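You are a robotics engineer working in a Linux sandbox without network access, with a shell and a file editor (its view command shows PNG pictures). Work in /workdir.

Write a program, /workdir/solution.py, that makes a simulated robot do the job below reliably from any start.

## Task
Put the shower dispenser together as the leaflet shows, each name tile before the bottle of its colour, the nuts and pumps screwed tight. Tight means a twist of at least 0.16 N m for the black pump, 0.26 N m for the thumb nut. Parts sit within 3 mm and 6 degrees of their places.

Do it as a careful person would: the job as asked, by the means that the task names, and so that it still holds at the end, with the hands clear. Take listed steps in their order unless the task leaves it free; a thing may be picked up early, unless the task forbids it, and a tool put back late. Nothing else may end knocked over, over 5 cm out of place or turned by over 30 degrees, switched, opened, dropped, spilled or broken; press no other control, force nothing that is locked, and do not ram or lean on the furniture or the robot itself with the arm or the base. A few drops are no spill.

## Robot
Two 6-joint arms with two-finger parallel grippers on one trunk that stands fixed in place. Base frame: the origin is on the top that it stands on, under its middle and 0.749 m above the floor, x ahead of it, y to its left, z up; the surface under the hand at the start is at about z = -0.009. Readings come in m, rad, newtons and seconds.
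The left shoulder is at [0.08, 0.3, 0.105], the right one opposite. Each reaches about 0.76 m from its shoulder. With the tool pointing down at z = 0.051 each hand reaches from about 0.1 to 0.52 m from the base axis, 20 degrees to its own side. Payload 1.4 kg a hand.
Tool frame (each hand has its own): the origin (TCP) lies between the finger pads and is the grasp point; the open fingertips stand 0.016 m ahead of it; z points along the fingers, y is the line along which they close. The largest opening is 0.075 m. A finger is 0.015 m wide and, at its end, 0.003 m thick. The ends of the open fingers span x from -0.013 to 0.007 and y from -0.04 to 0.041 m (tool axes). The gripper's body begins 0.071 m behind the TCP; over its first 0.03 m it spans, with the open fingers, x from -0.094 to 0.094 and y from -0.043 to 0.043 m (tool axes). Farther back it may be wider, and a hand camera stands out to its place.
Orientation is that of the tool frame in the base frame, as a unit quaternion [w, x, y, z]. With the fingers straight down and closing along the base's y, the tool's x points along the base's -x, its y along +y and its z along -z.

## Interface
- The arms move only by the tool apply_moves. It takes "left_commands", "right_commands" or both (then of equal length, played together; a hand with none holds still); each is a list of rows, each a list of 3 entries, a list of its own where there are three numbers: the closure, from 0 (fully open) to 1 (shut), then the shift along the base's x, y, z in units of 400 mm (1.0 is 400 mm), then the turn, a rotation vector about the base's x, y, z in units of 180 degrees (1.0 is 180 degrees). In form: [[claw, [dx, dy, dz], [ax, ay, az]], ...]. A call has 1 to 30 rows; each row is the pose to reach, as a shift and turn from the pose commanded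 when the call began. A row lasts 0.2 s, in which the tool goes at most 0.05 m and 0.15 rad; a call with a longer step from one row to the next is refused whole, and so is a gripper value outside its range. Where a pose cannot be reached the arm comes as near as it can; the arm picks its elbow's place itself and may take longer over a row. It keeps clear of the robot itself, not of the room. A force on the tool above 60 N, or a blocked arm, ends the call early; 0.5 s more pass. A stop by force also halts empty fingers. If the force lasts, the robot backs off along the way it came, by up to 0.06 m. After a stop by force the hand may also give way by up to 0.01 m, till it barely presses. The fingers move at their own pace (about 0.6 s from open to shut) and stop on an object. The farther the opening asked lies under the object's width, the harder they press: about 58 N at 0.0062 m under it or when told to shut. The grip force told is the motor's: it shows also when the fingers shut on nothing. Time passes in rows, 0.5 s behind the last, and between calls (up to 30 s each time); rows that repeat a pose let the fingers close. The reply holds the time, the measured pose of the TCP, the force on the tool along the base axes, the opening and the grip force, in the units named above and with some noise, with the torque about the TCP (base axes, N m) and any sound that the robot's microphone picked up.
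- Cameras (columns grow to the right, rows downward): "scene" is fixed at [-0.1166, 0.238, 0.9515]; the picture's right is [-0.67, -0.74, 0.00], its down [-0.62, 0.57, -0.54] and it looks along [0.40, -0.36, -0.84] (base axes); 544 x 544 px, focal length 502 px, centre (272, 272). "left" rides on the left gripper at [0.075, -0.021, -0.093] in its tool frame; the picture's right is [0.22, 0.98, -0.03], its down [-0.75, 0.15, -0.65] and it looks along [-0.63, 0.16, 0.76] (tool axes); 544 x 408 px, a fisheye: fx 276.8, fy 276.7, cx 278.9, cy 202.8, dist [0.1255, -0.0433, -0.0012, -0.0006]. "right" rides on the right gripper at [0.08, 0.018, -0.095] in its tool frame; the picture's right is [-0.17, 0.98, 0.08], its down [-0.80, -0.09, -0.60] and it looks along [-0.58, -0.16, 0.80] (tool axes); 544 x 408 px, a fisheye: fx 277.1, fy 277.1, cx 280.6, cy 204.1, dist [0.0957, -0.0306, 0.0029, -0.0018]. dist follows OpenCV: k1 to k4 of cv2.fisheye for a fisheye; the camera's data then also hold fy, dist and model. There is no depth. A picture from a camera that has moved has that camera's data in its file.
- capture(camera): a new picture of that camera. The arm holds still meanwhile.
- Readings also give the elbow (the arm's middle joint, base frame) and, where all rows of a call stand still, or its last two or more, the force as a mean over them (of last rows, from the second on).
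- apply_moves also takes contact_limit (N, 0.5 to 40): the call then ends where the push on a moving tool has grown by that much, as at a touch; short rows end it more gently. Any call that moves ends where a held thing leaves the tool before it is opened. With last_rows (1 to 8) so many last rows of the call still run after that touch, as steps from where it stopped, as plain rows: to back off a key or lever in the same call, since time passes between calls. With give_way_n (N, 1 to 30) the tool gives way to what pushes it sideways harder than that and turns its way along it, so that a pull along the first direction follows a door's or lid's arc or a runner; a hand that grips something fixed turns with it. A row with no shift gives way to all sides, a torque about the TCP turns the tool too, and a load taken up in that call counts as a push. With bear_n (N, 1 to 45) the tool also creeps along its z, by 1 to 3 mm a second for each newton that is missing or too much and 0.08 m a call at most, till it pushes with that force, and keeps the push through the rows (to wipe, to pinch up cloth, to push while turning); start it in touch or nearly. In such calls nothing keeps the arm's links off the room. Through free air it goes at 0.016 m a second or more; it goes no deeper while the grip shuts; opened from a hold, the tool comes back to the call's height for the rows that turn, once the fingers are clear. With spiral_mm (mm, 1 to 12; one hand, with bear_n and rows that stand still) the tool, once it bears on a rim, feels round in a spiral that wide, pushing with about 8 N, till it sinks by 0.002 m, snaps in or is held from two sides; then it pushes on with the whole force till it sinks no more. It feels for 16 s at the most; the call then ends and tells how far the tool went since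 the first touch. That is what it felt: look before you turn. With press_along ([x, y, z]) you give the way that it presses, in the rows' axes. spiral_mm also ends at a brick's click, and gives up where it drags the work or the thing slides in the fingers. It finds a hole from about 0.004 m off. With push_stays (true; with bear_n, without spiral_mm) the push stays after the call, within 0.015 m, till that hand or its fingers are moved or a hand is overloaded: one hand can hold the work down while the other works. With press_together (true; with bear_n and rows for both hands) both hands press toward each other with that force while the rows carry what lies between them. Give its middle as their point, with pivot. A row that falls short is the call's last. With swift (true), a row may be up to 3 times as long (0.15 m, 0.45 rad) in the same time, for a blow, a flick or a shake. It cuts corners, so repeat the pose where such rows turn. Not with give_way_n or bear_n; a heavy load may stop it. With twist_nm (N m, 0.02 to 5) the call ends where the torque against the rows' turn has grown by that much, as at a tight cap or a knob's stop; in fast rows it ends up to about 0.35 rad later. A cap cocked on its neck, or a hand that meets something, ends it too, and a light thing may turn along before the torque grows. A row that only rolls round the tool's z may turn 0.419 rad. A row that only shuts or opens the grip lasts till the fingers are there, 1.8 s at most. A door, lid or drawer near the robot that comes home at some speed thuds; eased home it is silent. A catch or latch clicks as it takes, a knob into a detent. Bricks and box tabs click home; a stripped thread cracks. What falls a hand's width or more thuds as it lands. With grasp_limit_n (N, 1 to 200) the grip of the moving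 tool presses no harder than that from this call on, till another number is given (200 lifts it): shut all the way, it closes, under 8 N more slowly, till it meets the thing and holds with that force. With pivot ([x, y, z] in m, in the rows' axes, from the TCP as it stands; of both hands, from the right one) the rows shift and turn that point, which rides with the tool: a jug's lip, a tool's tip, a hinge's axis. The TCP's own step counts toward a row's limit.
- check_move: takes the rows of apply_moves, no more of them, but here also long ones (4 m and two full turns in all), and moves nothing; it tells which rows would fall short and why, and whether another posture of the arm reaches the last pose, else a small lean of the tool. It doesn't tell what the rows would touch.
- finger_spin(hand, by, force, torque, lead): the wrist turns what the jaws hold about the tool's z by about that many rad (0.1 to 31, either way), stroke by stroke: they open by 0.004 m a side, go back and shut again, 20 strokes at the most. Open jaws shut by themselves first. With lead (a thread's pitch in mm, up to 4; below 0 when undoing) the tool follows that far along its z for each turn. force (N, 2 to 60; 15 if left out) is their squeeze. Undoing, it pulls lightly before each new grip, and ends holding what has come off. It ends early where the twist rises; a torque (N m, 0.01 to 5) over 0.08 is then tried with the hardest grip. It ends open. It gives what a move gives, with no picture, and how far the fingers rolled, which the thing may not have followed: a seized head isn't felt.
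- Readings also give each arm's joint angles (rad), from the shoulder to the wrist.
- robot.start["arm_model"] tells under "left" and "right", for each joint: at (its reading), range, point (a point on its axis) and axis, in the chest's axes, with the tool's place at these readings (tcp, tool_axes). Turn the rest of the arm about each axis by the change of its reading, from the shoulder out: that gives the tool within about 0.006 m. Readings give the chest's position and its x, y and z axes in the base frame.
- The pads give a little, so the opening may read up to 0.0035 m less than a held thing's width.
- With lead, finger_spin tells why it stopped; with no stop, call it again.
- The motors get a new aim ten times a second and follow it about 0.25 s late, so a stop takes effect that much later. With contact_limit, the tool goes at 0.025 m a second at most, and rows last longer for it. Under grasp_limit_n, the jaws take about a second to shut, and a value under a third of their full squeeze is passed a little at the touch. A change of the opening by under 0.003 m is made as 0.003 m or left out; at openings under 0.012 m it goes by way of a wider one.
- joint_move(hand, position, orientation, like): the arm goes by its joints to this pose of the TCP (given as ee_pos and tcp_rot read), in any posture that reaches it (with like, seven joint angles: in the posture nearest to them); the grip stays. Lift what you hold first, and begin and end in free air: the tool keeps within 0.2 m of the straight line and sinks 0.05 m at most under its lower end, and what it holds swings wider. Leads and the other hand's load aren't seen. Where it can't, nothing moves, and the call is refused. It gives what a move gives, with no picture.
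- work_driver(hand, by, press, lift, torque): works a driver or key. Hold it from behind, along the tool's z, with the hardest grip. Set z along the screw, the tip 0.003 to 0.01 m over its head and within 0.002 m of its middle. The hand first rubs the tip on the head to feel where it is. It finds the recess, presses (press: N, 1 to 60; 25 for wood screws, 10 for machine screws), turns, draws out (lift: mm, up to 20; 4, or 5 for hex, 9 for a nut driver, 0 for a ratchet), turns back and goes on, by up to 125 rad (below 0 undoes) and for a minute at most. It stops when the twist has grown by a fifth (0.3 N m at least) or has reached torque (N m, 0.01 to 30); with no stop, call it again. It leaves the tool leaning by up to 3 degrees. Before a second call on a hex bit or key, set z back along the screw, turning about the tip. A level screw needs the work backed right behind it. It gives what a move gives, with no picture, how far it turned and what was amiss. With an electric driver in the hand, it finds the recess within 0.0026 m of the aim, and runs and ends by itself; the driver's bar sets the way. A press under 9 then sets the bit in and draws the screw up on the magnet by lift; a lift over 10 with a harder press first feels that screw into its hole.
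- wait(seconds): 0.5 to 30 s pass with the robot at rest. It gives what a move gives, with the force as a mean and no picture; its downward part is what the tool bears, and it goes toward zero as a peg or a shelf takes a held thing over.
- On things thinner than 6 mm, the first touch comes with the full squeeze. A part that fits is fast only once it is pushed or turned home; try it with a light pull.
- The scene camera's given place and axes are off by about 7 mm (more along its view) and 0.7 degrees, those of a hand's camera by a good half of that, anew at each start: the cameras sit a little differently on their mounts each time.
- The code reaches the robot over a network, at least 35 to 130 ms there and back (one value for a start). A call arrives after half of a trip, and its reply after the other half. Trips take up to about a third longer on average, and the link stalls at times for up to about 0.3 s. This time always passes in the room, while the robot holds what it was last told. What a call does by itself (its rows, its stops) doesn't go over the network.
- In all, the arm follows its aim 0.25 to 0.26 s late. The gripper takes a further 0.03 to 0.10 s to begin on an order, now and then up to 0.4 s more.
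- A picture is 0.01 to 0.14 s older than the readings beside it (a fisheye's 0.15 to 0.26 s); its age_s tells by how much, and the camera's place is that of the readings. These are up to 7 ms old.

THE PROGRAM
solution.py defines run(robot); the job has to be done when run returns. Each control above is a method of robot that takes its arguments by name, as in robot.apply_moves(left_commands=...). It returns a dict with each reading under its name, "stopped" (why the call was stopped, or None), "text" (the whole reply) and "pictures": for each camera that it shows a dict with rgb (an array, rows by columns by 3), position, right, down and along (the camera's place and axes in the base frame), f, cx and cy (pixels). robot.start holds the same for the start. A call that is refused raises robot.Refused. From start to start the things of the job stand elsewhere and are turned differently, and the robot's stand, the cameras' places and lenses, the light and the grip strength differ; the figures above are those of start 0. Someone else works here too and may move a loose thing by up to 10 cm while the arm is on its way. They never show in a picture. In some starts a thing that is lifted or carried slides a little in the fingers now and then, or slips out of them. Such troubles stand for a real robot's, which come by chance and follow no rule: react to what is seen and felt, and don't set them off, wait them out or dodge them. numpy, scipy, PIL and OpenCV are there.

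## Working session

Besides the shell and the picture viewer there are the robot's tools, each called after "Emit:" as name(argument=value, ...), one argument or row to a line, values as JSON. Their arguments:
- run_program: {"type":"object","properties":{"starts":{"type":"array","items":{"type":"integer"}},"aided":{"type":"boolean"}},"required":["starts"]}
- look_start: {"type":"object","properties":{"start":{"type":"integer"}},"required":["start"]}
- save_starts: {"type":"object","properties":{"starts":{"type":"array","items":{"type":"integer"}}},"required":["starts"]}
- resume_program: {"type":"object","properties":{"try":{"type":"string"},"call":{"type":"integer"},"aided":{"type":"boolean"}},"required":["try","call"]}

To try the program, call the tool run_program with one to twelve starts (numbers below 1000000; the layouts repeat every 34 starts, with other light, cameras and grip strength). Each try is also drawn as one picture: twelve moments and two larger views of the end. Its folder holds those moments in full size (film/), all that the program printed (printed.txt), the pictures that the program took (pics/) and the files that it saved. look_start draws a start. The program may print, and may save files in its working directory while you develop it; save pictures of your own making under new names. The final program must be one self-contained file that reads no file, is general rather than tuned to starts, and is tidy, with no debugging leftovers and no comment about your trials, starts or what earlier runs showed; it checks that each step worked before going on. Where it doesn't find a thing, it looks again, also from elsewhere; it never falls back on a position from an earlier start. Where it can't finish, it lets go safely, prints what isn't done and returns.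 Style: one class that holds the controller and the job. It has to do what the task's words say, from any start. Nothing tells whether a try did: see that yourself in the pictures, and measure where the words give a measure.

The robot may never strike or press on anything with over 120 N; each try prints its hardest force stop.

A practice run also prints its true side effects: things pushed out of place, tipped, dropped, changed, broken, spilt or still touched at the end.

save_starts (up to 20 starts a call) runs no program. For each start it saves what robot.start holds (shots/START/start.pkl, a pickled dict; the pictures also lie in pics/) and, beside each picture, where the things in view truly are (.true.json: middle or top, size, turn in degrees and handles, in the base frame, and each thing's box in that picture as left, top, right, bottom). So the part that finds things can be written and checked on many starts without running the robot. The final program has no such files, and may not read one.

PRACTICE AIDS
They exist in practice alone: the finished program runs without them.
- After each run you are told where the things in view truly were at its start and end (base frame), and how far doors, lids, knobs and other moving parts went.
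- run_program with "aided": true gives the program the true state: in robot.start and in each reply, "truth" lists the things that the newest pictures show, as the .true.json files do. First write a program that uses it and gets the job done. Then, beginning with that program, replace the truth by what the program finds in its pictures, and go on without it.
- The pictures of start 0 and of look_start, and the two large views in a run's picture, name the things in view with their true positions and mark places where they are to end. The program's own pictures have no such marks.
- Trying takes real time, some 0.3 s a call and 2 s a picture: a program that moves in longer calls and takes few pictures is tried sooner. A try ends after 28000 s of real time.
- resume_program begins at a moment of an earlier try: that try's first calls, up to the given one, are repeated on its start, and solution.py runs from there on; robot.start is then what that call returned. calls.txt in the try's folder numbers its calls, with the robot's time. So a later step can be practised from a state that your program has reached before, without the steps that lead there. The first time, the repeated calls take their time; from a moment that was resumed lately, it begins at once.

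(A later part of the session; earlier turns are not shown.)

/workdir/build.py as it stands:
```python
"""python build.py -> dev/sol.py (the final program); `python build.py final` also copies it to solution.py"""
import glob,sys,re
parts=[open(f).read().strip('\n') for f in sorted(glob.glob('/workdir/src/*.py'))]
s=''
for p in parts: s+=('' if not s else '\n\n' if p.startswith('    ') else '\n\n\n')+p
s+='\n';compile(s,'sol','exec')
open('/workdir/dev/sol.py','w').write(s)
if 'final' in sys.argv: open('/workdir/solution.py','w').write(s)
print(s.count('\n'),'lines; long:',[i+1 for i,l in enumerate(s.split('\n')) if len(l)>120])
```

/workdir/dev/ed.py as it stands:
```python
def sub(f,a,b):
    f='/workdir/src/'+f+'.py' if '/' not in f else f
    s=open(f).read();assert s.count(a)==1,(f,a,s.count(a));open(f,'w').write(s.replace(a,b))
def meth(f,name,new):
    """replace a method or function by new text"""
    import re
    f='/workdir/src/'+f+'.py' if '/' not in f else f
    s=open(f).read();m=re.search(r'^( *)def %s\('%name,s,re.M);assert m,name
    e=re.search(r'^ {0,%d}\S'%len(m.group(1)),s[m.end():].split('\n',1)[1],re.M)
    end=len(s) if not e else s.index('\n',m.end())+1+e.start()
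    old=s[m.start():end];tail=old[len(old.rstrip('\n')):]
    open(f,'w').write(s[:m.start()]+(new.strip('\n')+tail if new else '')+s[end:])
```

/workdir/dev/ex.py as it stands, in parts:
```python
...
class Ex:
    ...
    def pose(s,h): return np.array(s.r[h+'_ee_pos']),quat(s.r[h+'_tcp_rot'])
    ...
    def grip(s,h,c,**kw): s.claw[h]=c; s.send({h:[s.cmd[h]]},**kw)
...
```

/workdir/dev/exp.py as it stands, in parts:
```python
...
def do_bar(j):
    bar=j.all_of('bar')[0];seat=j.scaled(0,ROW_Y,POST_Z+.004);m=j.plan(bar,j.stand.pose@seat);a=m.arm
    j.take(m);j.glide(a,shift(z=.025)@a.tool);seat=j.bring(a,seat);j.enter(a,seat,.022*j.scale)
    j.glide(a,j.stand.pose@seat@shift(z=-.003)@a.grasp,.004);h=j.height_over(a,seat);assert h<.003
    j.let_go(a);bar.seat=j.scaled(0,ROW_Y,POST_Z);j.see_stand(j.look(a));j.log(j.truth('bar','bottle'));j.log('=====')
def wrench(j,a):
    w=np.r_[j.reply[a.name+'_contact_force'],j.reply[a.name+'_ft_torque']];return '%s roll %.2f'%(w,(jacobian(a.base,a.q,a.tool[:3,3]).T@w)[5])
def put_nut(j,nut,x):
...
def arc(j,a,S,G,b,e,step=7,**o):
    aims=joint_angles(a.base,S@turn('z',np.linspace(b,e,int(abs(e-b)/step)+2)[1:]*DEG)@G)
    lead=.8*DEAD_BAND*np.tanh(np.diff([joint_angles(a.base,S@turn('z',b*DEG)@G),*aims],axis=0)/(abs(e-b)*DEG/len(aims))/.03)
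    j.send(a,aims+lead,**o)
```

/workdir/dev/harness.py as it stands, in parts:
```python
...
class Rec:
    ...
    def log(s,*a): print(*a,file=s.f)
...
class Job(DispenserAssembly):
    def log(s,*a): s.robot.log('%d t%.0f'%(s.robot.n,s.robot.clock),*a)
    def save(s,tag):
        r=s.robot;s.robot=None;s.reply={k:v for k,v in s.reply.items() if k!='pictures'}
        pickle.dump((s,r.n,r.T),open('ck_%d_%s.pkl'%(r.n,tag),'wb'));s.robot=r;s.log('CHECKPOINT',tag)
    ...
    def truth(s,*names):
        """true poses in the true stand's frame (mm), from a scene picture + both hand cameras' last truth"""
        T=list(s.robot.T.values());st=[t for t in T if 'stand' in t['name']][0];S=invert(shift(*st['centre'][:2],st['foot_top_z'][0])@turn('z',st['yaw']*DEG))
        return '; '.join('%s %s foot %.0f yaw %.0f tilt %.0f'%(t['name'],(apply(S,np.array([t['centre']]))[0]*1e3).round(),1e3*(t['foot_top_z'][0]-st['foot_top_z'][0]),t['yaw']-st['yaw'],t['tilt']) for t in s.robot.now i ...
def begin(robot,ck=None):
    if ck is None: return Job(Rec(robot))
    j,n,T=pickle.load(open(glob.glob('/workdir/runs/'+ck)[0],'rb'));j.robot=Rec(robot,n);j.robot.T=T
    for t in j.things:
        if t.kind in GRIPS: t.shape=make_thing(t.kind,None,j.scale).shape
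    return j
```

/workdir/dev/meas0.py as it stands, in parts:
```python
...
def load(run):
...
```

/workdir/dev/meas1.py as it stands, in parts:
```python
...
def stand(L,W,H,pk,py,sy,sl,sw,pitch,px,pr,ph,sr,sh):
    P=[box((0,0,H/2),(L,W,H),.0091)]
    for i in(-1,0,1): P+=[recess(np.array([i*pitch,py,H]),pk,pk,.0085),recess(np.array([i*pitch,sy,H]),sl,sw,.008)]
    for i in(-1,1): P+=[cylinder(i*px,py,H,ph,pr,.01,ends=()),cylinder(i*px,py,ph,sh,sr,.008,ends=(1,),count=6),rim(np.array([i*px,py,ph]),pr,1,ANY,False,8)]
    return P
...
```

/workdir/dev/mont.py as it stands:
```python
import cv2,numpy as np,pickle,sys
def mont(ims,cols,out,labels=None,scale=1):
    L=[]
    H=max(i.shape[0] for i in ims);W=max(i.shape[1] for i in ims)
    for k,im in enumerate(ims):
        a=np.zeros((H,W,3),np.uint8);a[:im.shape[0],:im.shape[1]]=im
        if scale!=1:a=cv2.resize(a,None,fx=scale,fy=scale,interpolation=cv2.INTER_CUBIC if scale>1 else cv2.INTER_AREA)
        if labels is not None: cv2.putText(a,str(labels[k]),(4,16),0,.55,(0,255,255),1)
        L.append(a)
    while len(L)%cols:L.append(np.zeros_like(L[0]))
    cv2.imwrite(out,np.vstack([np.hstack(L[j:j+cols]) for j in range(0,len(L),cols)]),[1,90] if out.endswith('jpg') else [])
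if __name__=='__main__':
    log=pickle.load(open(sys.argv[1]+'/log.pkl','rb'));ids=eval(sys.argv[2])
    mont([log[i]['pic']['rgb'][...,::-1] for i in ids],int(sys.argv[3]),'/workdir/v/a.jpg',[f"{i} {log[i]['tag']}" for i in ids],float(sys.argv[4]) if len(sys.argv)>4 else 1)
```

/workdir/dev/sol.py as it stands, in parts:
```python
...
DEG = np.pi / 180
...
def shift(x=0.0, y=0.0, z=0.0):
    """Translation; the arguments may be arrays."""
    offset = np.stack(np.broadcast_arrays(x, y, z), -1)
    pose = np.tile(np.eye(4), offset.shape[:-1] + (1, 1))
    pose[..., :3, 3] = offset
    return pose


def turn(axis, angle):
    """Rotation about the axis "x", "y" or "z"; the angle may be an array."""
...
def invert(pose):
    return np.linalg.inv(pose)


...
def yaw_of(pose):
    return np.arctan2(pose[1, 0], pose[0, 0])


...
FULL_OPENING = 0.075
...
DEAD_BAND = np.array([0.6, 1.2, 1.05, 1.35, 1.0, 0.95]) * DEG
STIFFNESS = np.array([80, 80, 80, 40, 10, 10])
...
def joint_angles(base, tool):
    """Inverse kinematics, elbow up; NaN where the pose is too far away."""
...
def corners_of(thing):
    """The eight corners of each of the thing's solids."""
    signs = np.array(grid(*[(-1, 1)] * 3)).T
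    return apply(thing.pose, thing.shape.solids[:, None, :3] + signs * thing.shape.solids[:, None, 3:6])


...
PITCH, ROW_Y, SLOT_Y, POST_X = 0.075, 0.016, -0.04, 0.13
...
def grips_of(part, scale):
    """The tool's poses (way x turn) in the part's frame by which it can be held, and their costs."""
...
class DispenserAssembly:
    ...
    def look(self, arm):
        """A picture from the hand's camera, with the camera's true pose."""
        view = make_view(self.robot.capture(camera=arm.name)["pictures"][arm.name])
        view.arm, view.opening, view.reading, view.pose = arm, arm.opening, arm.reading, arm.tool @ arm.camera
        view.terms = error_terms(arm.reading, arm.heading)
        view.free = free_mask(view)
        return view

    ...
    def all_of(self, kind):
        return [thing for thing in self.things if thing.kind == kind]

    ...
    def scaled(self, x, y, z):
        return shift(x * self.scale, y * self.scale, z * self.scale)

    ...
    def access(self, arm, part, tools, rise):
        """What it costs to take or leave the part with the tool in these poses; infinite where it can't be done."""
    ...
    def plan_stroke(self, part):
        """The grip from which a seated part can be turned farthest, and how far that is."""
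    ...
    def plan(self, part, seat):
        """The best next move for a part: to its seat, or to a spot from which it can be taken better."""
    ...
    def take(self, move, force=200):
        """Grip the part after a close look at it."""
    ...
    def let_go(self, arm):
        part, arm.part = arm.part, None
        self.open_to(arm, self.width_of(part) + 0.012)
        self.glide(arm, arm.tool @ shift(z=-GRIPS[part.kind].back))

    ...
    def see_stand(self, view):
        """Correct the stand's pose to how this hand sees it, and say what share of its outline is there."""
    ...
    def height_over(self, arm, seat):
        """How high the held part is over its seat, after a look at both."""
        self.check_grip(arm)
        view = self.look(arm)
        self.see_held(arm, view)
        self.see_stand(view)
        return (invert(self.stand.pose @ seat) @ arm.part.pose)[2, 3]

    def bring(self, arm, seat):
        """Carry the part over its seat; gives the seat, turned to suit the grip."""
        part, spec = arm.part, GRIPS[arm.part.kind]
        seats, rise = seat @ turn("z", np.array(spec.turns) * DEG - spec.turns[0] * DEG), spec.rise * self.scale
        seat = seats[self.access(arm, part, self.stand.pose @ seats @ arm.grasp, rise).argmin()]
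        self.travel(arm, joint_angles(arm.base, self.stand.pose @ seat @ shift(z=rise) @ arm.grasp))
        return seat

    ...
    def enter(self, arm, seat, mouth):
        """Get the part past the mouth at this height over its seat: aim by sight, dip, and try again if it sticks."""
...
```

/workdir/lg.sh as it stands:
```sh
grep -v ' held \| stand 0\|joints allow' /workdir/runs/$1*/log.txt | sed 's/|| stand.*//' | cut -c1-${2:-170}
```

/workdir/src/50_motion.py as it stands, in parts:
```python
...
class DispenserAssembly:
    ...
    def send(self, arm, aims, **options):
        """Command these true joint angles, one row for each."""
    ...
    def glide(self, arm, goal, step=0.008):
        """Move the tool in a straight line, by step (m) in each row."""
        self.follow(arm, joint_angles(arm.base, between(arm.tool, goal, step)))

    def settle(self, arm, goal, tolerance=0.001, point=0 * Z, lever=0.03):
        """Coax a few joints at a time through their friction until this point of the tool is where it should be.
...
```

```bash
cd /workdir && ./lg.sh 019 190 | sed -n '/=====/,$p' | grep -v 'settle'
```

```text
223 t426 =====
223 t426 TAKE nut right cost 3.1 lean -30 [ 0.53 -0.29 -0.  ] 
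227 t435 refit nut 0.79 [2.1 0.4 0.3 | -0.0 -0.0 -1.8]
233 t442 width 26.2 of 26.3
236 t450 OVER [-0.5 5.9 16.0 | -0.0 -1.1 -0.5] [2.0, 0.4, 1.0] thumb nut [133.  21. 145.] foot 138 yaw 160 tilt 1 
240 t454 OVER [0.3 -1.1 13.5 | 1.3 1.0 4.3] [-0.1, -0.4, 0.6] thumb nut [133.  14. 143.] foot 135 yaw 165 tilt 1 
247 t461 OVER [-1.4 0.1 6.7 | 0.3 1.1 5.4] [-1.7, -1.3, 3.7] thumb nut [131.  15. 136.] foot 128 yaw 165 tilt 0 
250 t464 ===== thumb nut [131.  15. 136.] foot 128 yaw 165 tilt 0 
250 t464 TAKE nut right cost 5.7 lean -20 [ 0.27 -0.13  0.13] angle 120
258 t474 width 29.2 of 26.3
258 t474 grip [-0.7   0.3   0.6   0.05 -0.01 -0.02] roll 0.04 0.1
260 t480 STROKE 0 -119 [-2.   -3.1  -0.3  -0.03  0.1   0.1 ] roll -0.27 [ 0.72  1.69 -1.63  1.1   0.25  0.32] thumb nut [131.  15. 136.] foot 128 yaw 45 tilt 0 
262 t483 TAKE nut right cost 5.6 lean -20 [ 0.28 -0.13  0.13] angle 150
270 t498 width 26.9 of 26.3
270 t498 grip [-0.8  -0.4   0.3   0.   -0.12  0.03] roll -0.03 13.3
272 t505 STROKE 1 -149 [-1.8  -4.    0.    0.03  0.05  0.11] roll -0.29 [ 0.8   1.42 -1.22  1.06  0.24  0.44] thumb nut [131.  15. 135.] foot 127 yaw 256 tilt 0 
274 t508 TAKE nut right cost 5.8 lean -20 [ 0.28 -0.13  0.13] angle 150
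284 t525 width 26.9 of 26.3
284 t525 grip [-1.1   0.3  -0.4   0.02 -0.12  0.02] roll -0.02 1.0
286 t531 STROKE 2 -149 [-1.8  -4.5   0.3   0.06  0.    0.09] roll -0.28 [ 0.82  1.11 -0.93  0.82  0.25  0.47] thumb nut [131.  15. 135.] foot 127 yaw 105 tilt 0 
288 t535 TAKE nut right cost 5.8 lean -20 [ 0.28 -0.13  0.13] angle 150
296 t550 width 26.0 of 26.3
296 t550 grip [-0.8   1.4   0.1   0.   -0.14  0.03] roll -0.06 13.2
298 t557 STROKE 3 -149 [-2.9  -3.5   0.3   0.03  0.1   0.11] roll -0.31 [ 0.7   2.05 -2.03  1.28  0.26  0.33] thumb nut [131.  15. 134.] foot 127 yaw -47 tilt 0 
300 t561 TAKE nut right cost 5.7 lean -20 [ 0.28 -0.13  0.13] angle 150
309 t578 width 26.0 of 26.3
309 t578 grip [ 0.3   1.    0.7   0.04 -0.08  0.  ] roll -0.06 13.3
311 t586 STROKE 4 -149 [-2.7  -3.    0.1  -0.1   0.09  0.1 ] roll -0.32 [ 0.86  1.74 -1.73  1.47  0.3   0.47] thumb nut [131.  15. 134.] foot 126 yaw 167 tilt 0 
313 t589 TAKE nut right cost 6.0 lean -20 [ 0.28 -0.13  0.13] angle 150
320 t602 width 26.2 of 26.3
320 t602 grip [-1.1  -0.1   0.2  -0.04  0.02 -0.04] roll 0.10 13.8
322 t610 STROKE 5 -149 [-1.7  -3.5  -0.5   0.05  0.03  0.12] roll -0.27 [ 0.66  1.45 -1.27  1.19  0.28  0.33] thumb nut [131.  17. 133.] foot 126 yaw 23 tilt 0 
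324 t613 TAKE nut right cost 5.9 lean -20 [ 0.27 -0.13  0.13] angle 150
334 t631 width 26.5 of 26.3
334 t631 grip [ 0.4   1.   -0.6   0.01  0.11 -0.02] roll 0.02 13.6
336 t637 STROKE 6 -148 [-2.5  -3.6   0.3   0.09 -0.02  0.11] roll -0.27 [ 0.71  1.11 -1.    0.88  0.31  0.48] thumb nut [131.  17. 133.] foot 125 yaw 239 tilt 0 
338 t641 TAKE nut right cost 6.2 lean -10 [ 0.28 -0.13  0.12] angle 150
346 t656 width 26.5 of 26.3
346 t656 grip [-0.9   0.6   0.4  -0.02 -0.04 -0.02] roll 0.04 13.3
348 t662 STROKE 7 -148 [ 1.8  -0.3   3.4   0.13 -0.09  0.11] roll -0.05 [-0.3  -0.75  0.69  0.66  0.06  0.5 ] thumb nut [131.  17. 133.] foot 125 yaw 92 tilt 0 
350 t665 TAKE nut right cost 6.2 lean -10 [ 0.28 -0.13  0.12] angle 150
359 t681 width 26.9 of 26.3
359 t681 grip [-2.4   0.6   0.7   0.04 -0.03 -0.05] roll 0.13 3.5
361 t687 STROKE 8 -148 [ 1.7   0.6   3.6   0.09 -0.02  0.08] roll -0.00 [-0.26 -0.21  0.09  0.72  0.13  0.5 ] thumb nut [131.  18. 132.] foot 125 yaw -55 tilt 0 
363 t690 TAKE nut right cost 6.2 lean -10 [ 0.27 -0.13  0.12] angle 150
371 t706 width 26.7 of 26.3
371 t706 grip [-0.6   0.8   0.7   0.   -0.04  0.01] roll -0.01 13.5
373 t713 STROKE 9 -148 [-1.6 -0.6  1.6  0.1  0.   0.1] roll -0.14 [-0.24  0.09 -0.11  0.7   0.04  0.5 ] thumb nut [131.  17. 132.] foot 124 yaw 157 tilt 0 
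375 t716 TAKE nut right cost 6.4 lean -10 [ 0.28 -0.13  0.12] angle 150
385 t733 width 26.7 of 26.3
385 t733 grip [-1.5   0.1   0.5  -0.01 -0.07  0.  ] roll 0.05 12.5
387 t740 STROKE 10 -149 [-1.   -1.8   1.2   0.04  0.    0.1 ] roll -0.18 [-0.31  0.34 -0.39  0.94 -0.03  0.27] thumb nut [131.  17. 131.] foot 124 yaw 8 tilt 0 
389 t744 TAKE nut right cost 6.4 lean -10 [ 0.27 -0.13  0.12] angle 150
```

```bash
cd /workdir
cd dev && python - <<'E'
from ed import *
meth('50_motion','open_to','''
    def open_to(self, arm, opening, force=200):
        arm.closure = float(np.clip(1 - opening / FULL_OPENING, 0, 1))
        for _ in range(4):
            self.send(arm, [arm.q] * 2, grasp_limit_n=force)
            if abs(arm.opening - opening) < 0.003 or self.reply[arm.name + "_finger_force"] > min(0.8 * force, 25):
                return
''')
E
cd ..; python build.py; cat > solution.py <<'E'
import sys
sys.path.insert(0,'/workdir/dev')
from exp import *
def run(robot):
    j=begin(robot,'011_start1/ck_199*');np.set_printoptions(precision=2);do_bar(j)
    nut=j.all_of('nut')[0];put_nut(j,nut,POST_X)
    m=j.plan_stroke(nut);a=m.arm;j.take(m,12)
    for i in range(24):
        S=nut.pose;G=invert(S)@a.tool;S=S@shift(z=-.0005)
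        try: arc(j,a,S,G,0,-m.angle/DEG,8,twist_nm=.25);stop=0
        except RuntimeError: stop=1
        w=wrench(j,a);y=yaw_of(invert(S)@a.tool@invert(G))/DEG;nut.seat[2,3]+=y/360*.001
        a.part=None;j.open_to(a,.039);nut.pose=j.stand.pose@nut.seat;arc(j,a,nut.pose,m.grip,y,0,8);w2=wrench(j,a)
        j.see_stand(j.look(a));j.log('STROKE',i,'%.0f %.1f'%(y,nut.seat[2,3]*1e3),w,w2,j.truth('nut'))
        j.settle(a,nut.pose@m.grip,.0015);j.open_to(a,0,200 if stop and nut.seat[2,3]<.1225 else 12)
        if stop and nut.seat[2,3]<.1225: break
    S=nut.pose;G=invert(S)@a.tool
    for k in range(20):
        arc(j,a,S,G,-k,-k-1);w=wrench(j,a);y=yaw_of(invert(S)@a.tool@invert(G))/DEG
        dq=(joint_angles(a.base,S@turn('z',-.01)@G)-joint_angles(a.base,S@G))/.01
        j.see_stand(j.look(a));j.log('TIGHT',k+1,'%.1f'%y,w,'lag %.2f'%(dq@((a.command-a.reading)*STIFFNESS)),'fr %.2f'%(abs(dq)@(DEAD_BAND*STIFFNESS)),'st %.1f'%(yaw_of(j.stand.pose)/DEG),j.truth('nut'))
    a.part=nut;j.let_go(a)
E
```

```text
1370 lines; long: []
```

Emit:
resume_program(
  try="011_start1",
  call=199,
  aided=true,
)

```text
start 1: the program crashed; ended at 405 s after 5 calls; force stops 0; side effects: the hand isn't clear of dsp bar; picture: runs/020_start1/film.png
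truly, at the start (base frame, m): orange bottle middle [0.548, 0.301, 0.058], turned 127.0 degrees; orange name tile middle [0.304, 0.329, 0.014], turned 58.0 degrees; cream bottle middle [0.407, -0.017, 0.058], turned 25.0 degrees; cream name tile middle [0.264, 0.264, 0.014], turned 58.0 degrees; teal bottle middle [0.153, 0.199, 0.058], turned 147.0 degrees; teal name tile middle [0.345, 0.393, 0.014], turned 58.0 degrees; locking bar middle [0.145, -0.005, 0.008], turned 84.0 degrees; black pump middle [0.293, -0.344, 0.013], turned -178.0 degrees; black pump middle [0.34, -0.464, 0.013], turned -91.0 degrees; black pump middle [0.187, -0.368, 0.018], turned -75.0 degrees; thumb nut middle [0.152, -0.327, -0.002], turned 18.0 degrees; thumb nut middle [0.539, -0.293, -0.002], turned -42.0 degrees; pump holder middle [0.295, -0.285, 0.041], turned -57.0 degrees; tile holder middle [0.304, 0.329, -0.001], turned -122.0 degrees; dispenser stand middle [0.281, 0.005, 0.057], turned -96.0 degrees; leaflet middle [0.616, -0.016, 0.116], turned -91.0 degrees
truly, at the end (base frame, m): orange bottle middle [0.305, 0.079, 0.066], turned -6.0 degrees; orange name tile middle [0.304, 0.329, 0.014], turned 58.0 degrees; cream bottle middle [0.296, 0.003, 0.066], turned -6.0 degrees; cream name tile middle [0.264, 0.264, 0.014], turned 58.0 degrees; teal bottle middle [0.288, -0.072, 0.066], turned 174.0 degrees; teal name tile middle [0.345, 0.393, 0.014], turned 58.0 degrees; locking bar middle [0.145, -0.005, 0.008], turned 84.0 degrees; black pump middle [0.293, -0.344, 0.013], turned -178.0 degrees; black pump middle [0.34, -0.464, 0.013], turned -91.0 degrees; black pump middle [0.187, -0.368, 0.018], turned -75.0 degrees; thumb nut middle [0.152, -0.327, -0.002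], turned 18.0 degrees; thumb nut middle [0.539, -0.293, -0.002], turned -42.0 degrees; bar rest middle [0.149, -0.004, -0.002], turned -90.0 degrees; dispenser stand middle [0.281, 0.005, 0.057], turned -96.0 degrees; pump holder middle [0.295, -0.285, 0.041], turned -57.0 degrees; tile holder middle [0.304, 0.329, -0.001], turned -122.0 degrees
Traceback (most recent call last):
  File "solution.py", line 5, in run
    j=begin(robot,'011_start1/ck_199*');np.set_printoptions(precision=2);do_bar(j)
                                                                         ~~~~~~^^^
  File "/workdir/dev/exp.py", line 4, in do_bar
    j.take(m);j.glide(a,shift(z=.025)@a.tool);seat=j.bring(a,seat);j.enter(a,seat,.022*j.scale)
    ~~~~~~^^^
  File "/workdir/dev/harness.py", line 47, in take
    s.log('TAKE',m.part.kind,m.arm.name,'cost %.1f lean %.0f'%(m.cost,np.arcsin(m.grip[2,0])/DEG),m.part.pose[:3,3],'angle %.0f'%(m.angle/DEG) if hasattr(m,'angle') else 'spot' if m.spot is not None else '');super().take(m,*a);s.log('width %.1f of %.1f'%(m.arm.opening*1e3,s.width_of(m.part)*1e3))
                                                                                                                                                                                                                ~~~~~~~~~~~~^^^^^^
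  File "/workdir/dev/sol.py", line 1300, in take
    self.open_to(arm, 0, grasp_limit_n=force)
    ~~~~~~~~~~~~^^^^^^^^^^^^^^^^^^^^^^^^^^^^^
TypeError: DispenserAssembly.open_to() got an unexpected keyword argument 'grasp_limit_n'
```

```bash
cd /workdir && ./lg.sh 020 210 | sed -n '/=====/,$p' | grep -v 'settle' | sed 's/  */ /g; s/thumb nut//; s/ tilt 0//'
```

```text
(no output)
```

```bash
cd /workdir && grep -n "open_to(arm, 0" src/*.py; sed -i 's/self.open_to(arm, 0, grasp_limit_n=force)/self.open_to(arm, 0, force)/' src/70_handling.py && python build.py && ls runs | tail -3 && head -8 solution.py
```

```text
src/60_seeing.py:127:            self.open_to(arm, 0.013)
src/70_handling.py:18:        self.open_to(arm, 0, grasp_limit_n=force)
1370 lines; long: []
018_start1
019_start1
020_start1
import sys
sys.path.insert(0,'/workdir/dev')
from exp import *
def run(robot):
    j=begin(robot,'011_start1/ck_199*');np.set_printoptions(precision=2);do_bar(j)
    nut=j.all_of('nut')[0];put_nut(j,nut,POST_X)
    m=j.plan_stroke(nut);a=m.arm;j.take(m,12)
    for i in range(24):
```

Emit:
resume_program(
  try="011_start1",
  call=199,
  aided=true,
)

```text
start 1: the program ran to its end; ended at 964 s after 361 calls; force stops 0; side effects: the hand isn't clear of dsp nut; picture: runs/021_start1/film.png
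truly, at the start (base frame, m): orange bottle middle [0.548, 0.301, 0.058], turned 127.0 degrees; orange name tile middle [0.304, 0.329, 0.014], turned 58.0 degrees; cream bottle middle [0.407, -0.017, 0.058], turned 25.0 degrees; cream name tile middle [0.264, 0.264, 0.014], turned 58.0 degrees; teal bottle middle [0.153, 0.199, 0.058], turned 147.0 degrees; teal name tile middle [0.345, 0.393, 0.014], turned 58.0 degrees; locking bar middle [0.145, -0.005, 0.008], turned 84.0 degrees; black pump middle [0.293, -0.344, 0.013], turned -178.0 degrees; black pump middle [0.34, -0.464, 0.013], turned -91.0 degrees; black pump middle [0.187, -0.368, 0.018], turned -75.0 degrees; thumb nut middle [0.152, -0.327, -0.002], turned 18.0 degrees; thumb nut middle [0.539, -0.293, -0.002], turned -42.0 degrees; pump holder middle [0.295, -0.285, 0.041], turned -57.0 degrees; tile holder middle [0.304, 0.329, -0.001], turned -122.0 degrees; dispenser stand middle [0.281, 0.005, 0.057], turned -96.0 degrees; leaflet middle [0.616, -0.016, 0.116], turned -91.0 degrees
truly, at the end (base frame, m): orange bottle middle [0.304, 0.078, 0.066], turned -7.0 degrees; orange name tile middle [0.304, 0.329, 0.014], turned 58.0 degrees; cream bottle middle [0.296, 0.002, 0.066], turned -7.0 degrees; cream name tile middle [0.264, 0.264, 0.014], turned 58.0 degrees; teal bottle middle [0.287, -0.073, 0.066], turned 173.0 degrees; teal name tile middle [0.345, 0.393, 0.014], turned 58.0 degrees; locking bar middle [0.297, 0.004, 0.109], turned 83.0 degrees; black pump middle [0.293, -0.344, 0.013], turned -178.0 degrees; black pump middle [0.34, -0.464, 0.013], turned -91.0 degrees; black pump middle [0.187, -0.368, 0.018], turned -75.0 degrees; thumb nut middle [0.152, -0.327, -0.002],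 turned 18.0 degrees; thumb nut middle [0.28, -0.128, 0.12], turned 122.0 degrees; pump holder middle [0.295, -0.285, 0.041], turned -57.0 degrees; dispenser stand middle [0.28, 0.005, 0.057], turned -97.0 degrees; bar rest middle [0.15, -0.004, -0.002], turned -90.0 degrees; tile holder middle [0.304, 0.329, -0.001], turned -122.0 degrees
```

```bash
cd /workdir && ./lg.sh 021 210 | sed -n '/=====/,$p' | grep -v 'settle' | sed 's/  */ /g; s/thumb nut//; s/ tilt 0//'
```

```text
225 t429 =====
225 t429 TAKE nut right cost 3.1 lean -30 [ 0.53 -0.29 -0. ] 
229 t438 refit nut 0.78 [1.0 0.6 -0.3 | 0.0 0.0 0.6]
235 t445 width 26.2 of 26.3
238 t453 OVER [0.2 5.2 17.0 | -0.0 -0.7 -0.5] [2.7, -0.1, 0.9]  [133. 20. 146.] foot 138 yaw 157 tilt 1 
242 t457 OVER [0.2 -0.4 13.2 | 1.1 0.8 4.0] [0.6, 0.2, 0.2]  [133. 14. 142.] foot 134 yaw 161 tilt 1 
244 t459 OVER [-0.3 0.1 9.9 | 0.0 0.1 4.0] [-3.3, -1.3, 4.8]  [133. 15. 139.] foot 131 yaw 161 
249 t465 OVER [-1.6 0.3 6.6 | -0.4 0.1 4.9] [-4.3, -0.7, 2.6]  [131. 15. 136.] foot 128 yaw 162 
252 t468 =====  [131. 15. 136.] foot 128 yaw 164 
252 t468 TAKE nut right cost 5.7 lean -20 [ 0.28 -0.13 0.13] angle 150
259 t478 width 26.5 of 26.3
263 t489 STROKE 0 -148 127.4 [-2.6 -2.4 -0.2 0.05 -0.03 0.14] roll -0.26 [-4.1 -0.6 -1.9 -0.05 -0.1 -0.03] roll 0.18  [131. 15. 135.] foot 128 yaw 17 
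271 t505 STROKE 1 -148 127.0 [-2.6 -2. 0.1 0.06 0.01 0.08] roll -0.20 [-4.1 -2. -3.1 -0.02 -0.08 -0.03] roll 0.21  [131. 15. 135.] foot 127 yaw 229 
278 t520 STROKE 2 -149 126.6 [-1.6 -3.9 0. -0.01 0.11 0.07] roll -0.27 [-4.7 -1.1 -2.3 -0.01 -0.11 -0.04] roll 0.21  [131. 15. 135.] foot 127 yaw 80 
283 t532 STROKE 3 -148 126.2 [-0.8 -3.4 -0.8 -0.02 0.09 0.06] roll -0.22 [-4.7 -0.9 -3. -0.03 -0.11 -0.06] roll 0.23  [131. 15. 134.] foot 127 yaw -70 
289 t544 STROKE 4 -148 125.8 [-1.3 -2. 0.3 -0.02 0.13 0.13] roll -0.26 [-4.3 -1.2 -3.1 -0.02 -0.11 -0.06] roll 0.22  [131. 17. 134.] foot 126 yaw 141 
295 t557 STROKE 5 -148 125.4 [-1.6 -3. -0.4 -0.07 0.15 0.06] roll -0.25 [-4.8 -1.2 -2.4 0.01 -0.1 -0.03] roll 0.21  [131. 18. 133.] foot 126 yaw -9 
301 t571 STROKE 6 -148 124.9 [-0.1 -4.3 -0.6 0.03 0.05 0.11] roll -0.27 [-4.1 -1. -3.4 0. -0.07 -0.06] roll 0.22  [131. 17. 133.] foot 125 yaw 206 
306 t583 STROKE 7 -148 124.5 [-1.8 -3.5 0.3 -0.03 0.09 0.11] roll -0.30 [-4.8 -1.8 -2.4 -0.05 -0.1 -0.05] roll 0.25  [132. 17. 133.] foot 125 yaw 60 
314 t599 STROKE 8 -150 124.1 [-2.3 -3.5 0.3 0.06 0.04 0.09] roll -0.26 [-4.6 -1.8 -2.3 -0.03 -0.1 -0.08] roll 0.27  [132. 17. 132.] foot 125 yaw 276 
322 t615 STROKE 9 -148 123.7 [-1.8 -3.6 -1.1 0.05 0. 0.08] roll -0.24 [-4.1 -2.1 -3. -0.02 -0.09 -0.07] roll 0.24  [132. 17. 132.] foot 124 yaw 131 
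327 t628 STROKE 10 -148 123.3 [-1.5 -3.2 -0.2 -0.02 0.02 0.06] roll -0.22 [-4.3 -0.8 -3.1 0.02 -0.07 -0.08] roll 0.24  [132. 17. 131.] foot 124 yaw -15 
332 t639 STROKE 11 -148 122.9 [-1.9 -2.7 -0.3 0.05 0.05 0.1 ] roll -0.24 [-4.5 -1.3 -2. -0.03 -0.13 -0.09] roll 0.25  [132. 17. 131.] foot 123 yaw 198 
337 t651 STROKE 12 -148 122.5 [-1.8 -2.7 0.7 -0.06 0.04 0.11] roll -0.27 [-3.9 -1.8 -3.4 -0.04 -0.1 -0.07] roll 0.23  [132. 17. 130.] foot 123 yaw 51 
342 t663 STROKE 13 -148 122.1 [-2.7 -2.9 0.3 0.02 0.11 0.12] roll -0.30 [-3.7 -2. -2.3 -0.03 -0.11 -0.08] roll 0.23  [132. 17. 130.] foot 122 yaw 262 
349 t678 STROKE 14 -148 121.6 [-1.4 -3.1 -0.4 -0.03 0.07 0.12] roll -0.28 [-4.1 -1.4 -3.4 -0.02 -0.1 -0.04] roll 0.20  [132. 17. 130.] foot 122 yaw 112 
354 t693 STROKE 15 -148 121.2 [-1.7 -3.7 0.4 0.07 0.09 0.09] roll -0.26 [-4.5 -1.7 -2.3 0. -0.12 -0.08] roll 0.25  [132. 17. 129.] foot 122 yaw -39 
361 t708 STROKE 16 -147 120.8 [-3. -3. 0.3 0.12 0.01 0.19] roll -0.33 [-5.2 -1. -2.3 -0.05 -0.15 -0.06] roll 0.24  [132. 17. 129.] foot 121 yaw 229 
372 t729 STROKE 17 -148 120.4 [-1.7 -3.5 0.1 0.03 0.09 0.23] roll -0.39 [-4.5 -0.4 -1.4 -0.03 -0.1 -0.11] roll 0.26  [132. 16. 129.] foot 121 yaw 224 
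393 t761 STROKE 18 -147 120.0 [-2.4 -3.1 -0.2 0.11 0. 0.23] roll -0.36 [-4.7 0.1 -1.2 -0.01 -0.05 -0.1 ] roll 0.27  [132. 16. 129.] foot 121 yaw 222 
414 t792 STROKE 19 -147 119.6 [-2.4 -3.5 -0.5 0.05 0.05 0.24] roll -0.41 [-4.7 0.7 -1. -0.03 -0.05 -0.08] roll 0.24  [132. 16. 129.] foot 121 yaw 222 
436 t824 STROKE 20 -150 119.2 [-0.7 -4.6 -0.1 0.07 -0.03 0.08] roll -0.23 [-4.3 -0.1 -1.5 0.02 -0.02 -0.11] roll 0.27  [132. 16. 129.] foot 121 yaw 221 
457 t856 STROKE 21 -148 118.8 [-1.2 -3.4 0.3 0.03 0.06 0.23] roll -0.37 [-4.3 0.6 0.5 0.03 -0.04 -0.1 ] roll 0.24  [132. 16. 129.] foot 121 yaw 221 
479 t889 STROKE 22 -148 118.4 [-0.7 -3.2 -0.3 -0.03 0.04 0.22] roll -0.36 [-3.9 0.8 -0.4 -0.03 -0.05 -0.08] roll 0.20  [132. 16. 129.] foot 121 yaw 221 
500 t920 STROKE 23 -148 117.9 [-1.9 -3.4 0.1 0.09 0. 0.26] roll -0.39 [-3.7 0.8 -1. 0. -0.03 -0.08] roll 0.20  [132. 16. 129.] foot 121 yaw 220 
520 t940 TIGHT 1 -0.1 [ 2.9 0.8 3.2 -0.05 0.09 0.12] roll -0.21 lag 1.21 fr 1.10 st -95.4  [132. 16. 129.] foot 121 yaw 220 
522 t941 TIGHT 2 -0.6 [4.8 1.2 2.5 0.04 0.06 0.22] roll -0.41 lag 1.44 fr 1.10 st -95.9  [132. 16. 129.] foot 121 yaw 220 
524 t942 TIGHT 3 -1.6 [4.3 1.4 3.4 0.03 0.09 0.25] roll -0.41 lag 1.40 fr 1.10 st -97.1  [132. 16. 129.] foot 121 yaw 220 
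526 t943 TIGHT 4 -2.5 [ 3.3 1.7 3.5 -0.01 0.11 0.27] roll -0.38 lag 1.55 fr 1.10 st -97.3  [132. 16. 129.] foot 121 yaw 220 
528 t945 TIGHT 5 -3.9 [ 2.3 0.9 2.7 -0.03 0.13 0.24] roll -0.29 lag 1.31 fr 1.10 st -97.1  [132. 16. 129.] foot 121 yaw 220 
530 t946 TIGHT 6 -4.7 [4.4 0.8 3.8 0.01 0.14 0.22] roll -0.36 lag 1.37 fr 1.10 st -97.1  [132. 16. 129.] foot 121 yaw 220 
532 t947 TIGHT 7 -5.6 [3.7 1. 1.9 0.01 0.08 0.22] roll -0.35 lag 1.52 fr 1.10 st -97.1  [132. 16. 129.] foot 121 yaw 220 
534 t948 TIGHT 8 -6.7 [ 3.8 0.5 5.5 -0.01 0.12 0.23] roll -0.34 lag 1.35 fr 1.10 st -97.1  [132. 16. 129.] foot 121 yaw 219 
536 t949 TIGHT 9 -7.8 [ 4.1 -0.1 3.6 0. 0.11 0.2 ] roll -0.32 lag 1.25 fr 1.10 st -97.0  [132. 16. 129.] foot 121 yaw 219 
538 t950 TIGHT 10 -8.9 [3.4 0.2 1.7 0.01 0.04 0.22] roll -0.34 lag 1.40 fr 1.10 st -97.1  [132. 16. 129.] foot 121 yaw 219 
540 t951 TIGHT 11 -9.8 [3.8 1.5 3.6 0.03 0.12 0.23] roll -0.36 lag 1.36 fr 1.10 st -96.9  [132. 16. 129.] foot 121 yaw 219 
542 t952 TIGHT 12 -11.0 [4.7 1.8 4.3 0.02 0.1 0.26] roll -0.43 lag 1.25 fr 1.10 st -97.0  [132. 16. 129.] foot 121 yaw 219 
544 t953 TIGHT 13 -11.8 [ 5.2 1.3 3.9 -0.06 0.14 0.26] roll -0.43 lag 1.22 fr 1.10 st -96.9  [132. 16. 129.] foot 121 yaw 219 
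546 t954 TIGHT 14 -13.0 [ 4.1 -0.6 3.3 0.04 0.05 0.21] roll -0.35 lag 1.30 fr 1.10 st -97.2  [132. 16. 129.] foot 121 yaw 219 
548 t955 TIGHT 15 -14.1 [4.8 0. 4.2 0. 0.08 0.19] roll -0.36 lag 1.30 fr 1.10 st -97.0  [132. 16. 129.] foot 121 yaw 219 
550 t956 TIGHT 16 -15.3 [4. 0.5 3.7 0.02 0.04 0.14] roll -0.30 lag 1.17 fr 1.10 st -97.0  [132. 16. 129.] foot 121 yaw 219 
552 t957 TIGHT 17 -16.3 [ 4.4 0.6 4.9 -0.01 0.06 0.19] roll -0.35 lag 1.20 fr 1.10 st -97.0  [132. 16. 129.] foot 121 yaw 219 
554 t958 TIGHT 18 -17.5 [4.1 0.6 3.9 0.02 0.07 0.16] roll -0.31 lag 1.19 fr 1.10 st -97.1  [132. 16. 129.] foot 121 yaw 219 
556 t959 TIGHT 19 -18.5 [3.5 0.3 3.4 0.02 0.13 0.14] roll -0.24 lag 1.07 fr 1.10 st -97.1  [132. 16. 129.] foot 121 yaw 219 
558 t960 TIGHT 20 -19.3 [ 4.3 0.8 3.7 -0.05 0.13 0.17] roll -0.30 lag 1.20 fr 1.10 st -97.0  [132. 16. 129.] foot 121 yaw 219 
```

```bash
cd /workdir
cd dev && cat > t_p3.py <<'E'
from harness import *
j,n,T=pickle.load(open(glob.glob('../runs/011_start1/ck_199*')[0],'rb'))
for k,seats in(('pump',[(x,ROW_Y,.132) for x in PLACES]),('tile',[(x,SLOT_Y,.018) for x in PLACES])):
  for p in j.all_of(k):
    print(k,p.pose[:3,3],p.pose[:3,2],p.pose[:3,0])
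    for s in seats:
        t0=time.time();S=j.stand.pose@j.scaled(*s);m=j.plan(p,S);g,l=grips_of(p,j.scale)
        print('   ',m.arm.name,'%.1f'%m.cost,m.spot is not None,'%.0f'%(np.arcsin(m.grip[2,0])/DEG),'%.1fs'%(time.time()-t0),[ (j.access(a,p,S@g,GRIPS[k].rise).min(1)).round(0)[:8] for a in j.arms])
    print([ ((j.access(a,p,p.pose@g,.025)+l).min(1)).round(0) for a in j.arms])
E
python t_p3.py | sed 's/array//g; s/  */ /g'
```

```text
pump [ 0.352 -0.468 0.016] [ 0.998 -0.044 -0.038] [0.058 0.703 0.709]
 right 1.8 False -84 0.1s [([ 1., 1., 1., 1., 1., 1., 1., inf]), ([ 1., 1., 1., 1., inf, 2., inf, inf])]
 right 1.8 False -84 0.1s [([ 1., 1., 1., 1., 1., 1., 1., inf]), ([ 1., 1., 1., 1., 1., 1., 1., inf])]
 right 1.9 False -84 0.1s [([ 1., 1., 1., 1., 1., 1., 1., inf]), ([ 1., 1., 1., 1., 1., 1., 2., inf])]
[([inf, inf, inf, inf, inf, inf, inf, inf, inf, inf, inf, inf, inf, inf, inf, inf]), ([inf, 1., inf, inf, inf, inf, inf, inf, inf, 3., inf, inf, inf, inf, inf, inf])]
pump [ 0.29 -0.321 0.025] [-0.113 0.992 -0.063] [-0.88 -0.129 -0.457]
 left inf False -60 0.1s [([ 1., 1., 1., 1., 1., 1., 1., inf]), ([ 1., 1., 1., 1., inf, 2., inf, inf])]
 left inf False -60 0.1s [([ 1., 1., 1., 1., 1., 1., 1., inf]), ([ 1., 1., 1., 1., 1., 1., 1., inf])]
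 left inf False -60 0.1s [([ 1., 1., 1., 1., 1., 1., 1., inf]), ([ 1., 1., 1., 1., 1., 1., 2., inf])]
[([inf, inf, inf, inf, inf, inf, inf, inf, inf, inf, inf, inf, inf, inf, inf, inf]), ([inf, inf, inf, inf, inf, inf, inf, inf, inf, inf, inf, inf, inf, inf, inf, inf])]
pump [ 0.199 -0.37 0.02 ] [ 0.976 0.067 -0.208] [0.107 0.685 0.721]
 left inf False -60 0.1s [([ 1., 1., 1., 1., 1., 1., 1., inf]), ([ 1., 1., 1., 1., inf, 2., inf, inf])]
 left inf False -60 0.1s [([ 1., 1., 1., 1., 1., 1., 1., inf]), ([ 1., 1., 1., 1., 1., 1., 1., inf])]
 left inf False -60 0.1s [([ 1., 1., 1., 1., 1., 1., 1., inf]), ([ 1., 1., 1., 1., 1., 1., 2., inf])]
[([inf, inf, inf, inf, inf, inf, inf, inf, inf, inf, inf, inf, inf, inf, inf, inf]), ([inf, inf, inf, inf, inf, inf, inf, inf, inf, inf, inf, inf, inf, inf, inf, inf])]
tile [0.297 0.33 0.007] [-0.005 0.001 1. ] [-0.546 -0.838 -0.002]
 left 2.3 False -35 0.1s [([ 1., inf, 2., 1., 2., inf, inf, inf]), ([ 1., inf, 2., 1., 2., inf, inf, inf])]
 left 2.8 False 45 0.1s [([ 2., inf, inf, inf, 2., inf, inf, 2.]), ([ 1., inf, inf, 2., 9., inf, 2., 1.])]
 left 2.3 False -35 0.1s [([ 1., inf, inf, 2., 2., inf, 3., 1.]), ([ 2., inf, inf, inf, 2., inf, 2., 1.])]
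[([ 1., inf, inf, 1., 1., 1., 1., 1., 2., 1., inf, inf, 1., inf, inf, 1., 1., 1., 2., 2., 2., 2., inf, inf, 3., inf, inf, 3., 3., 3., 3., 3.,
 3., 3., inf, inf]), ([inf, inf, inf, inf, inf, inf, inf, inf, inf, inf, inf, inf, inf, inf, inf, inf, inf, inf, inf, inf, inf, inf, inf, inf, inf, inf, inf, inf, inf, inf, inf, inf,
 inf, inf, inf, inf])]
tile [0.256 0.266 0.006] [-0.004 -0.004 1. ] [-0.547 -0.837 -0.006]
 left 5.1 False 35 0.0s [([ 1., inf, 2., 1., 2., inf, inf, inf]), ([ 1., inf, 2., 1., 2., inf, inf, inf])]
 left 3.4 False 15 0.1s [([ 2., inf, inf, inf, 2., inf, inf, 2.]), ([ 1., inf, inf, 2., 9., inf, 2., 1.])]
 left 2.7 False 15 0.0s [([ 1., inf, inf, 2., 2., inf, 3., 1.]), ([ 2., inf, inf, inf, 2., inf, 2., 1.])]
[([inf, inf, inf, inf, inf, 2., 1., 1., 3., inf, inf, inf, inf, inf, inf, inf, inf, 2., 2., 2., inf, inf, inf, inf, inf, inf, inf, inf, inf, 3., 3., 3.,
 inf, inf, inf, inf]), ([inf, inf, inf, inf, inf, inf, inf, inf, inf, inf, inf, inf, inf, inf, inf, inf, inf, inf, inf, inf, inf, inf, inf, inf, inf, inf, inf, inf, inf, inf, inf, inf,
 inf, inf, inf, inf])]
tile [0.338 0.394 0.006] [-0.015 0.007 1. ] [-0.535 -0.845 -0.002]
 left 2.3 False -35 0.1s [([ 1., inf, 2., 1., 2., inf, inf, inf]), ([ 1., inf, 2., 1., 2., inf, inf, inf])]
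 left 2.6 False 35 0.1s [([ 2., inf, inf, inf, 2., inf, inf, 2.]), ([ 1., inf, inf, 2., 9., inf, 2., 1.])]
 left 2.3 False -35 0.1s [([ 1., inf, inf, 2., 2., inf, 3., 1.]), ([ 2., inf, inf, inf, 2., inf, 2., 1.])]
[([ 1., inf, inf, 1., 1., 1., 1., 1., 1., 1., inf, inf, 1., inf, inf, 1., 1., 1., 2., 2., 2., 2., inf, inf, 3., inf, inf, 3., 3., 3., 3., 3.,
 3., 3., inf, inf]), ([inf, inf, inf, inf, inf, inf, inf, inf, inf, inf, inf, inf, inf, inf, inf, inf, inf, inf, inf, inf, inf, inf, inf, inf, inf, inf, inf, inf, inf, inf, inf, inf,
 inf, inf, inf, inf])]
```

```bash
cd /workdir/dev && cat > plot.py <<'E'
from core import *
def topview(j,k=700,poses=()):
    im=np.full((int(.85*k),int(1.6*k),3),255,np.uint8);P=lambda p:np.c_[(.8-p[:,1])*k,(.75-p[:,0])*k].astype(np.int32)
    col=dict(pump=(0,0,0),nut=(0,180,220),bottle=(150,150,0),tile=(200,0,200),robot=(160,160,160))
    for t in j.things:
        if t.kind=='walls':
            for c in corners_of(t): cv2.polylines(im,[cv2.convexHull(P(c))],True,(0,0,255),1)
            continue
        for c in corners_of(t): cv2.polylines(im,[cv2.convexHull(P(c))],True,getattr(t,'col',col.get(t.kind,(40,90,160))),1+(t.kind=='pump'))
    return im
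E
python - <<'E'
from harness import *
from plot import *
j,n,T=pickle.load(open(glob.glob('../runs/011_start1/ck_199*')[0],'rb'))
cv2.imwrite('../v/a.jpg',topview(j,900))
E
python t_plan.py 0 1 2 3 4 5 6 8 9 10 11 12 13 14 15 16
```

```text
 0 |bot l2/-30 r2/15 r2/-10 |bar r4/20 |nut r3/-20 r4/-10 |pum linf/-60 r6/-84 linf/-60 |til l2/-45 r2/-45 linf/-35 2s
 1 |bot l1/-20 r2/-20 l2/-10 |bar r2/-20 |nut r10*/10 r3/-20 |pum r3/60 r2/-84 linf/-60 |til l2/-45 l6*/-15 l2/-45 11s
 2 |bot l1/-20 r2/-20 l3/45 |bar l3/-30 |nut r3/-20 r4/-10 |pum linf/-60 r3/60 r3/-72 |til l2/-45 l3/-45 l3/-45 1s
 3 |bot l1/-20 l2/-20 r1/-20 |bar r3/-20 |nut r3/-20 r2/-10 |pum r9*/72 r2/-72 linf/-60 |til l6*/15 l2/-45 l3/-45 4s
 4 |bot l2/-20 l2/-0 l1/-10 |bar l3/10 |nut l3/-20 l3/-20 |pum l2/-84 linf/-60 linf/-60 |til l3/-45 l2/-45 l2/-45 1s
 5 |bot l1/-20 l1/-0 l4/-40 |bar r2/-20 |nut r3/-40 l4/-30 |pum linf/-60 r4/-84 l2/-72 |til l2/-45 l2/-45 l2/-45 1s
 6 |bot l1/-20 l1/-10 l2/-10 |bar l3/-20 |nut l3/-20 r3/-20 |pum linf/-60 r4/60 r3/60 |til l6*/-15 l6*/15 l4/-45 3s
 8 |bot r2/30 r3/-20 r6/-40 |bar r3/10 |nut r3/-20 r4/20 |pum r3/60 r7*/84 r2/-84 |til r2/-45 r2/-45 r3/-45 2s
 9 |bot r1/-20 r4/-40 r2/-10 |bar r3/-20 |nut l4/35 r3/-20 |pum r3/60 r2/60 r3/60 |til r2/-45 l3/-45 l6*/15 2s
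10 |bot l2/-20 l2/-20 l2/-10 |bar l3/20 |nut l3/-20 l3/-20 |pum r4/-84 l3/-84 linf/-60 |til linf/-35 l2/-45 l2/-45 2s
11 |bot r2/-20 r2/-10 r2/-20 |bar r3/10 |nut r3/10 r3/-20 |pum linf/-60 linf/-60 r3/-84 |til r2/-45 r6*/-25 r3/-45 2s
12 |bot l1/-10 l1/-10 l2/-20 |bar r2/-20 |nut l3/-10 r3/-10 |pum linf/-60 r3/-72 r4/-72 |til l3/-45 l6/35 2s
13 |bot l1/-20 r2/-10 r2/-0 |bar r3/10 |nut r7*/-0 r3/-10 |pum linf/-60 linf/-60 linf/-60 |til r2/-45 l2/-45 l6*/-25 12s
14 |bot r2/-30 r2/-20 r1/-10 |bar r3/10 |nut r4/-10 r3/-10 |pum r2/-84 r2/-72 r2/-72 |til r3/-45 r2/-45 linf/-35 2s
15 |bot l2/-20 l4/-40 r2/-20 |bar r3/-20 |nut r3/-30 r3/20 |pum linf/-60 r7*/84 |til l2/-45 l3/-45 l5*/-25 3s
16 |bot l1/-10 l1/-10 l1/-10 |bar l3/20 |nut l4/35 l3/-20 |pum l6*/84 linf/-60 linf/-60 |til l2/-45 l2/-45 l3/35 2s
```

View /workdir/v/a.jpg

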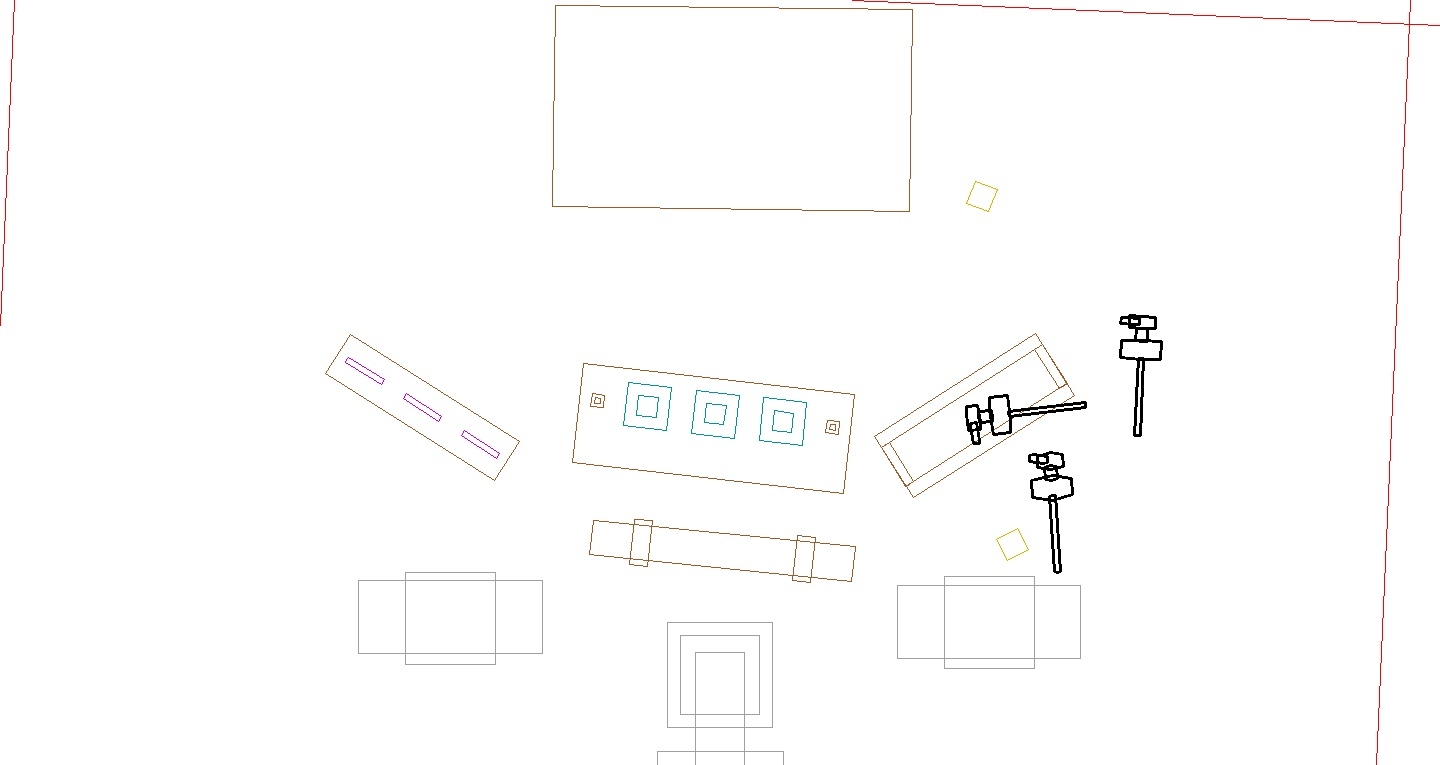

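```bash
cd /workdir && cat > solution.py <<'E'
import sys
sys.path.insert(0,'/workdir/dev')
from exp import *
def run(robot):
    j=begin(robot,'011_start1/ck_199*');np.set_printoptions(precision=2)
    t=j.all_of('tile')[0];seat=j.scaled(0,SLOT_Y,.018);m=j.plan(t,j.stand.pose@seat);a=m.arm
    j.take(m);j.glide(a,shift(z=.025)@a.tool);seat=j.bring(a,seat);j.enter(a,seat,.01*j.scale)
    for i in range(2): j.dip(a,.007);h=j.height_over(a,seat)
    j.let_go(a);t.seat=seat@shift(z=h);j.see_stand(j.look(a));j.log('=====',j.truth('tile'))
    p=j.all_of('pump')[0];seat=j.scaled(PITCH,ROW_Y,.13);m=j.plan(p,j.stand.pose@seat);a=m.arm
    j.take(m);j.glide(a,shift(z=.025)@a.tool);seat=j.bring(a,seat);j.save('pump');j.enter(a,seat,.095*j.scale)
    j.glide(a,j.stand.pose@seat@shift(z=.018)@a.grasp);j.height_over(a,seat);j.save('pumpin')
    j.settle(a,j.stand.pose@seat@shift(z=.014)@a.grasp,.0005);j.height_over(a,seat)
    for i in range(3): j.dip(a,.008);h=j.height_over(a,seat)
    j.let_go(a);p.seat=invert(j.stand.pose)@p.pose;j.see_stand(j.look(a));j.log('=====',j.truth('black pump'));j.save('pumpon')
E
```

```text
(no output)
```

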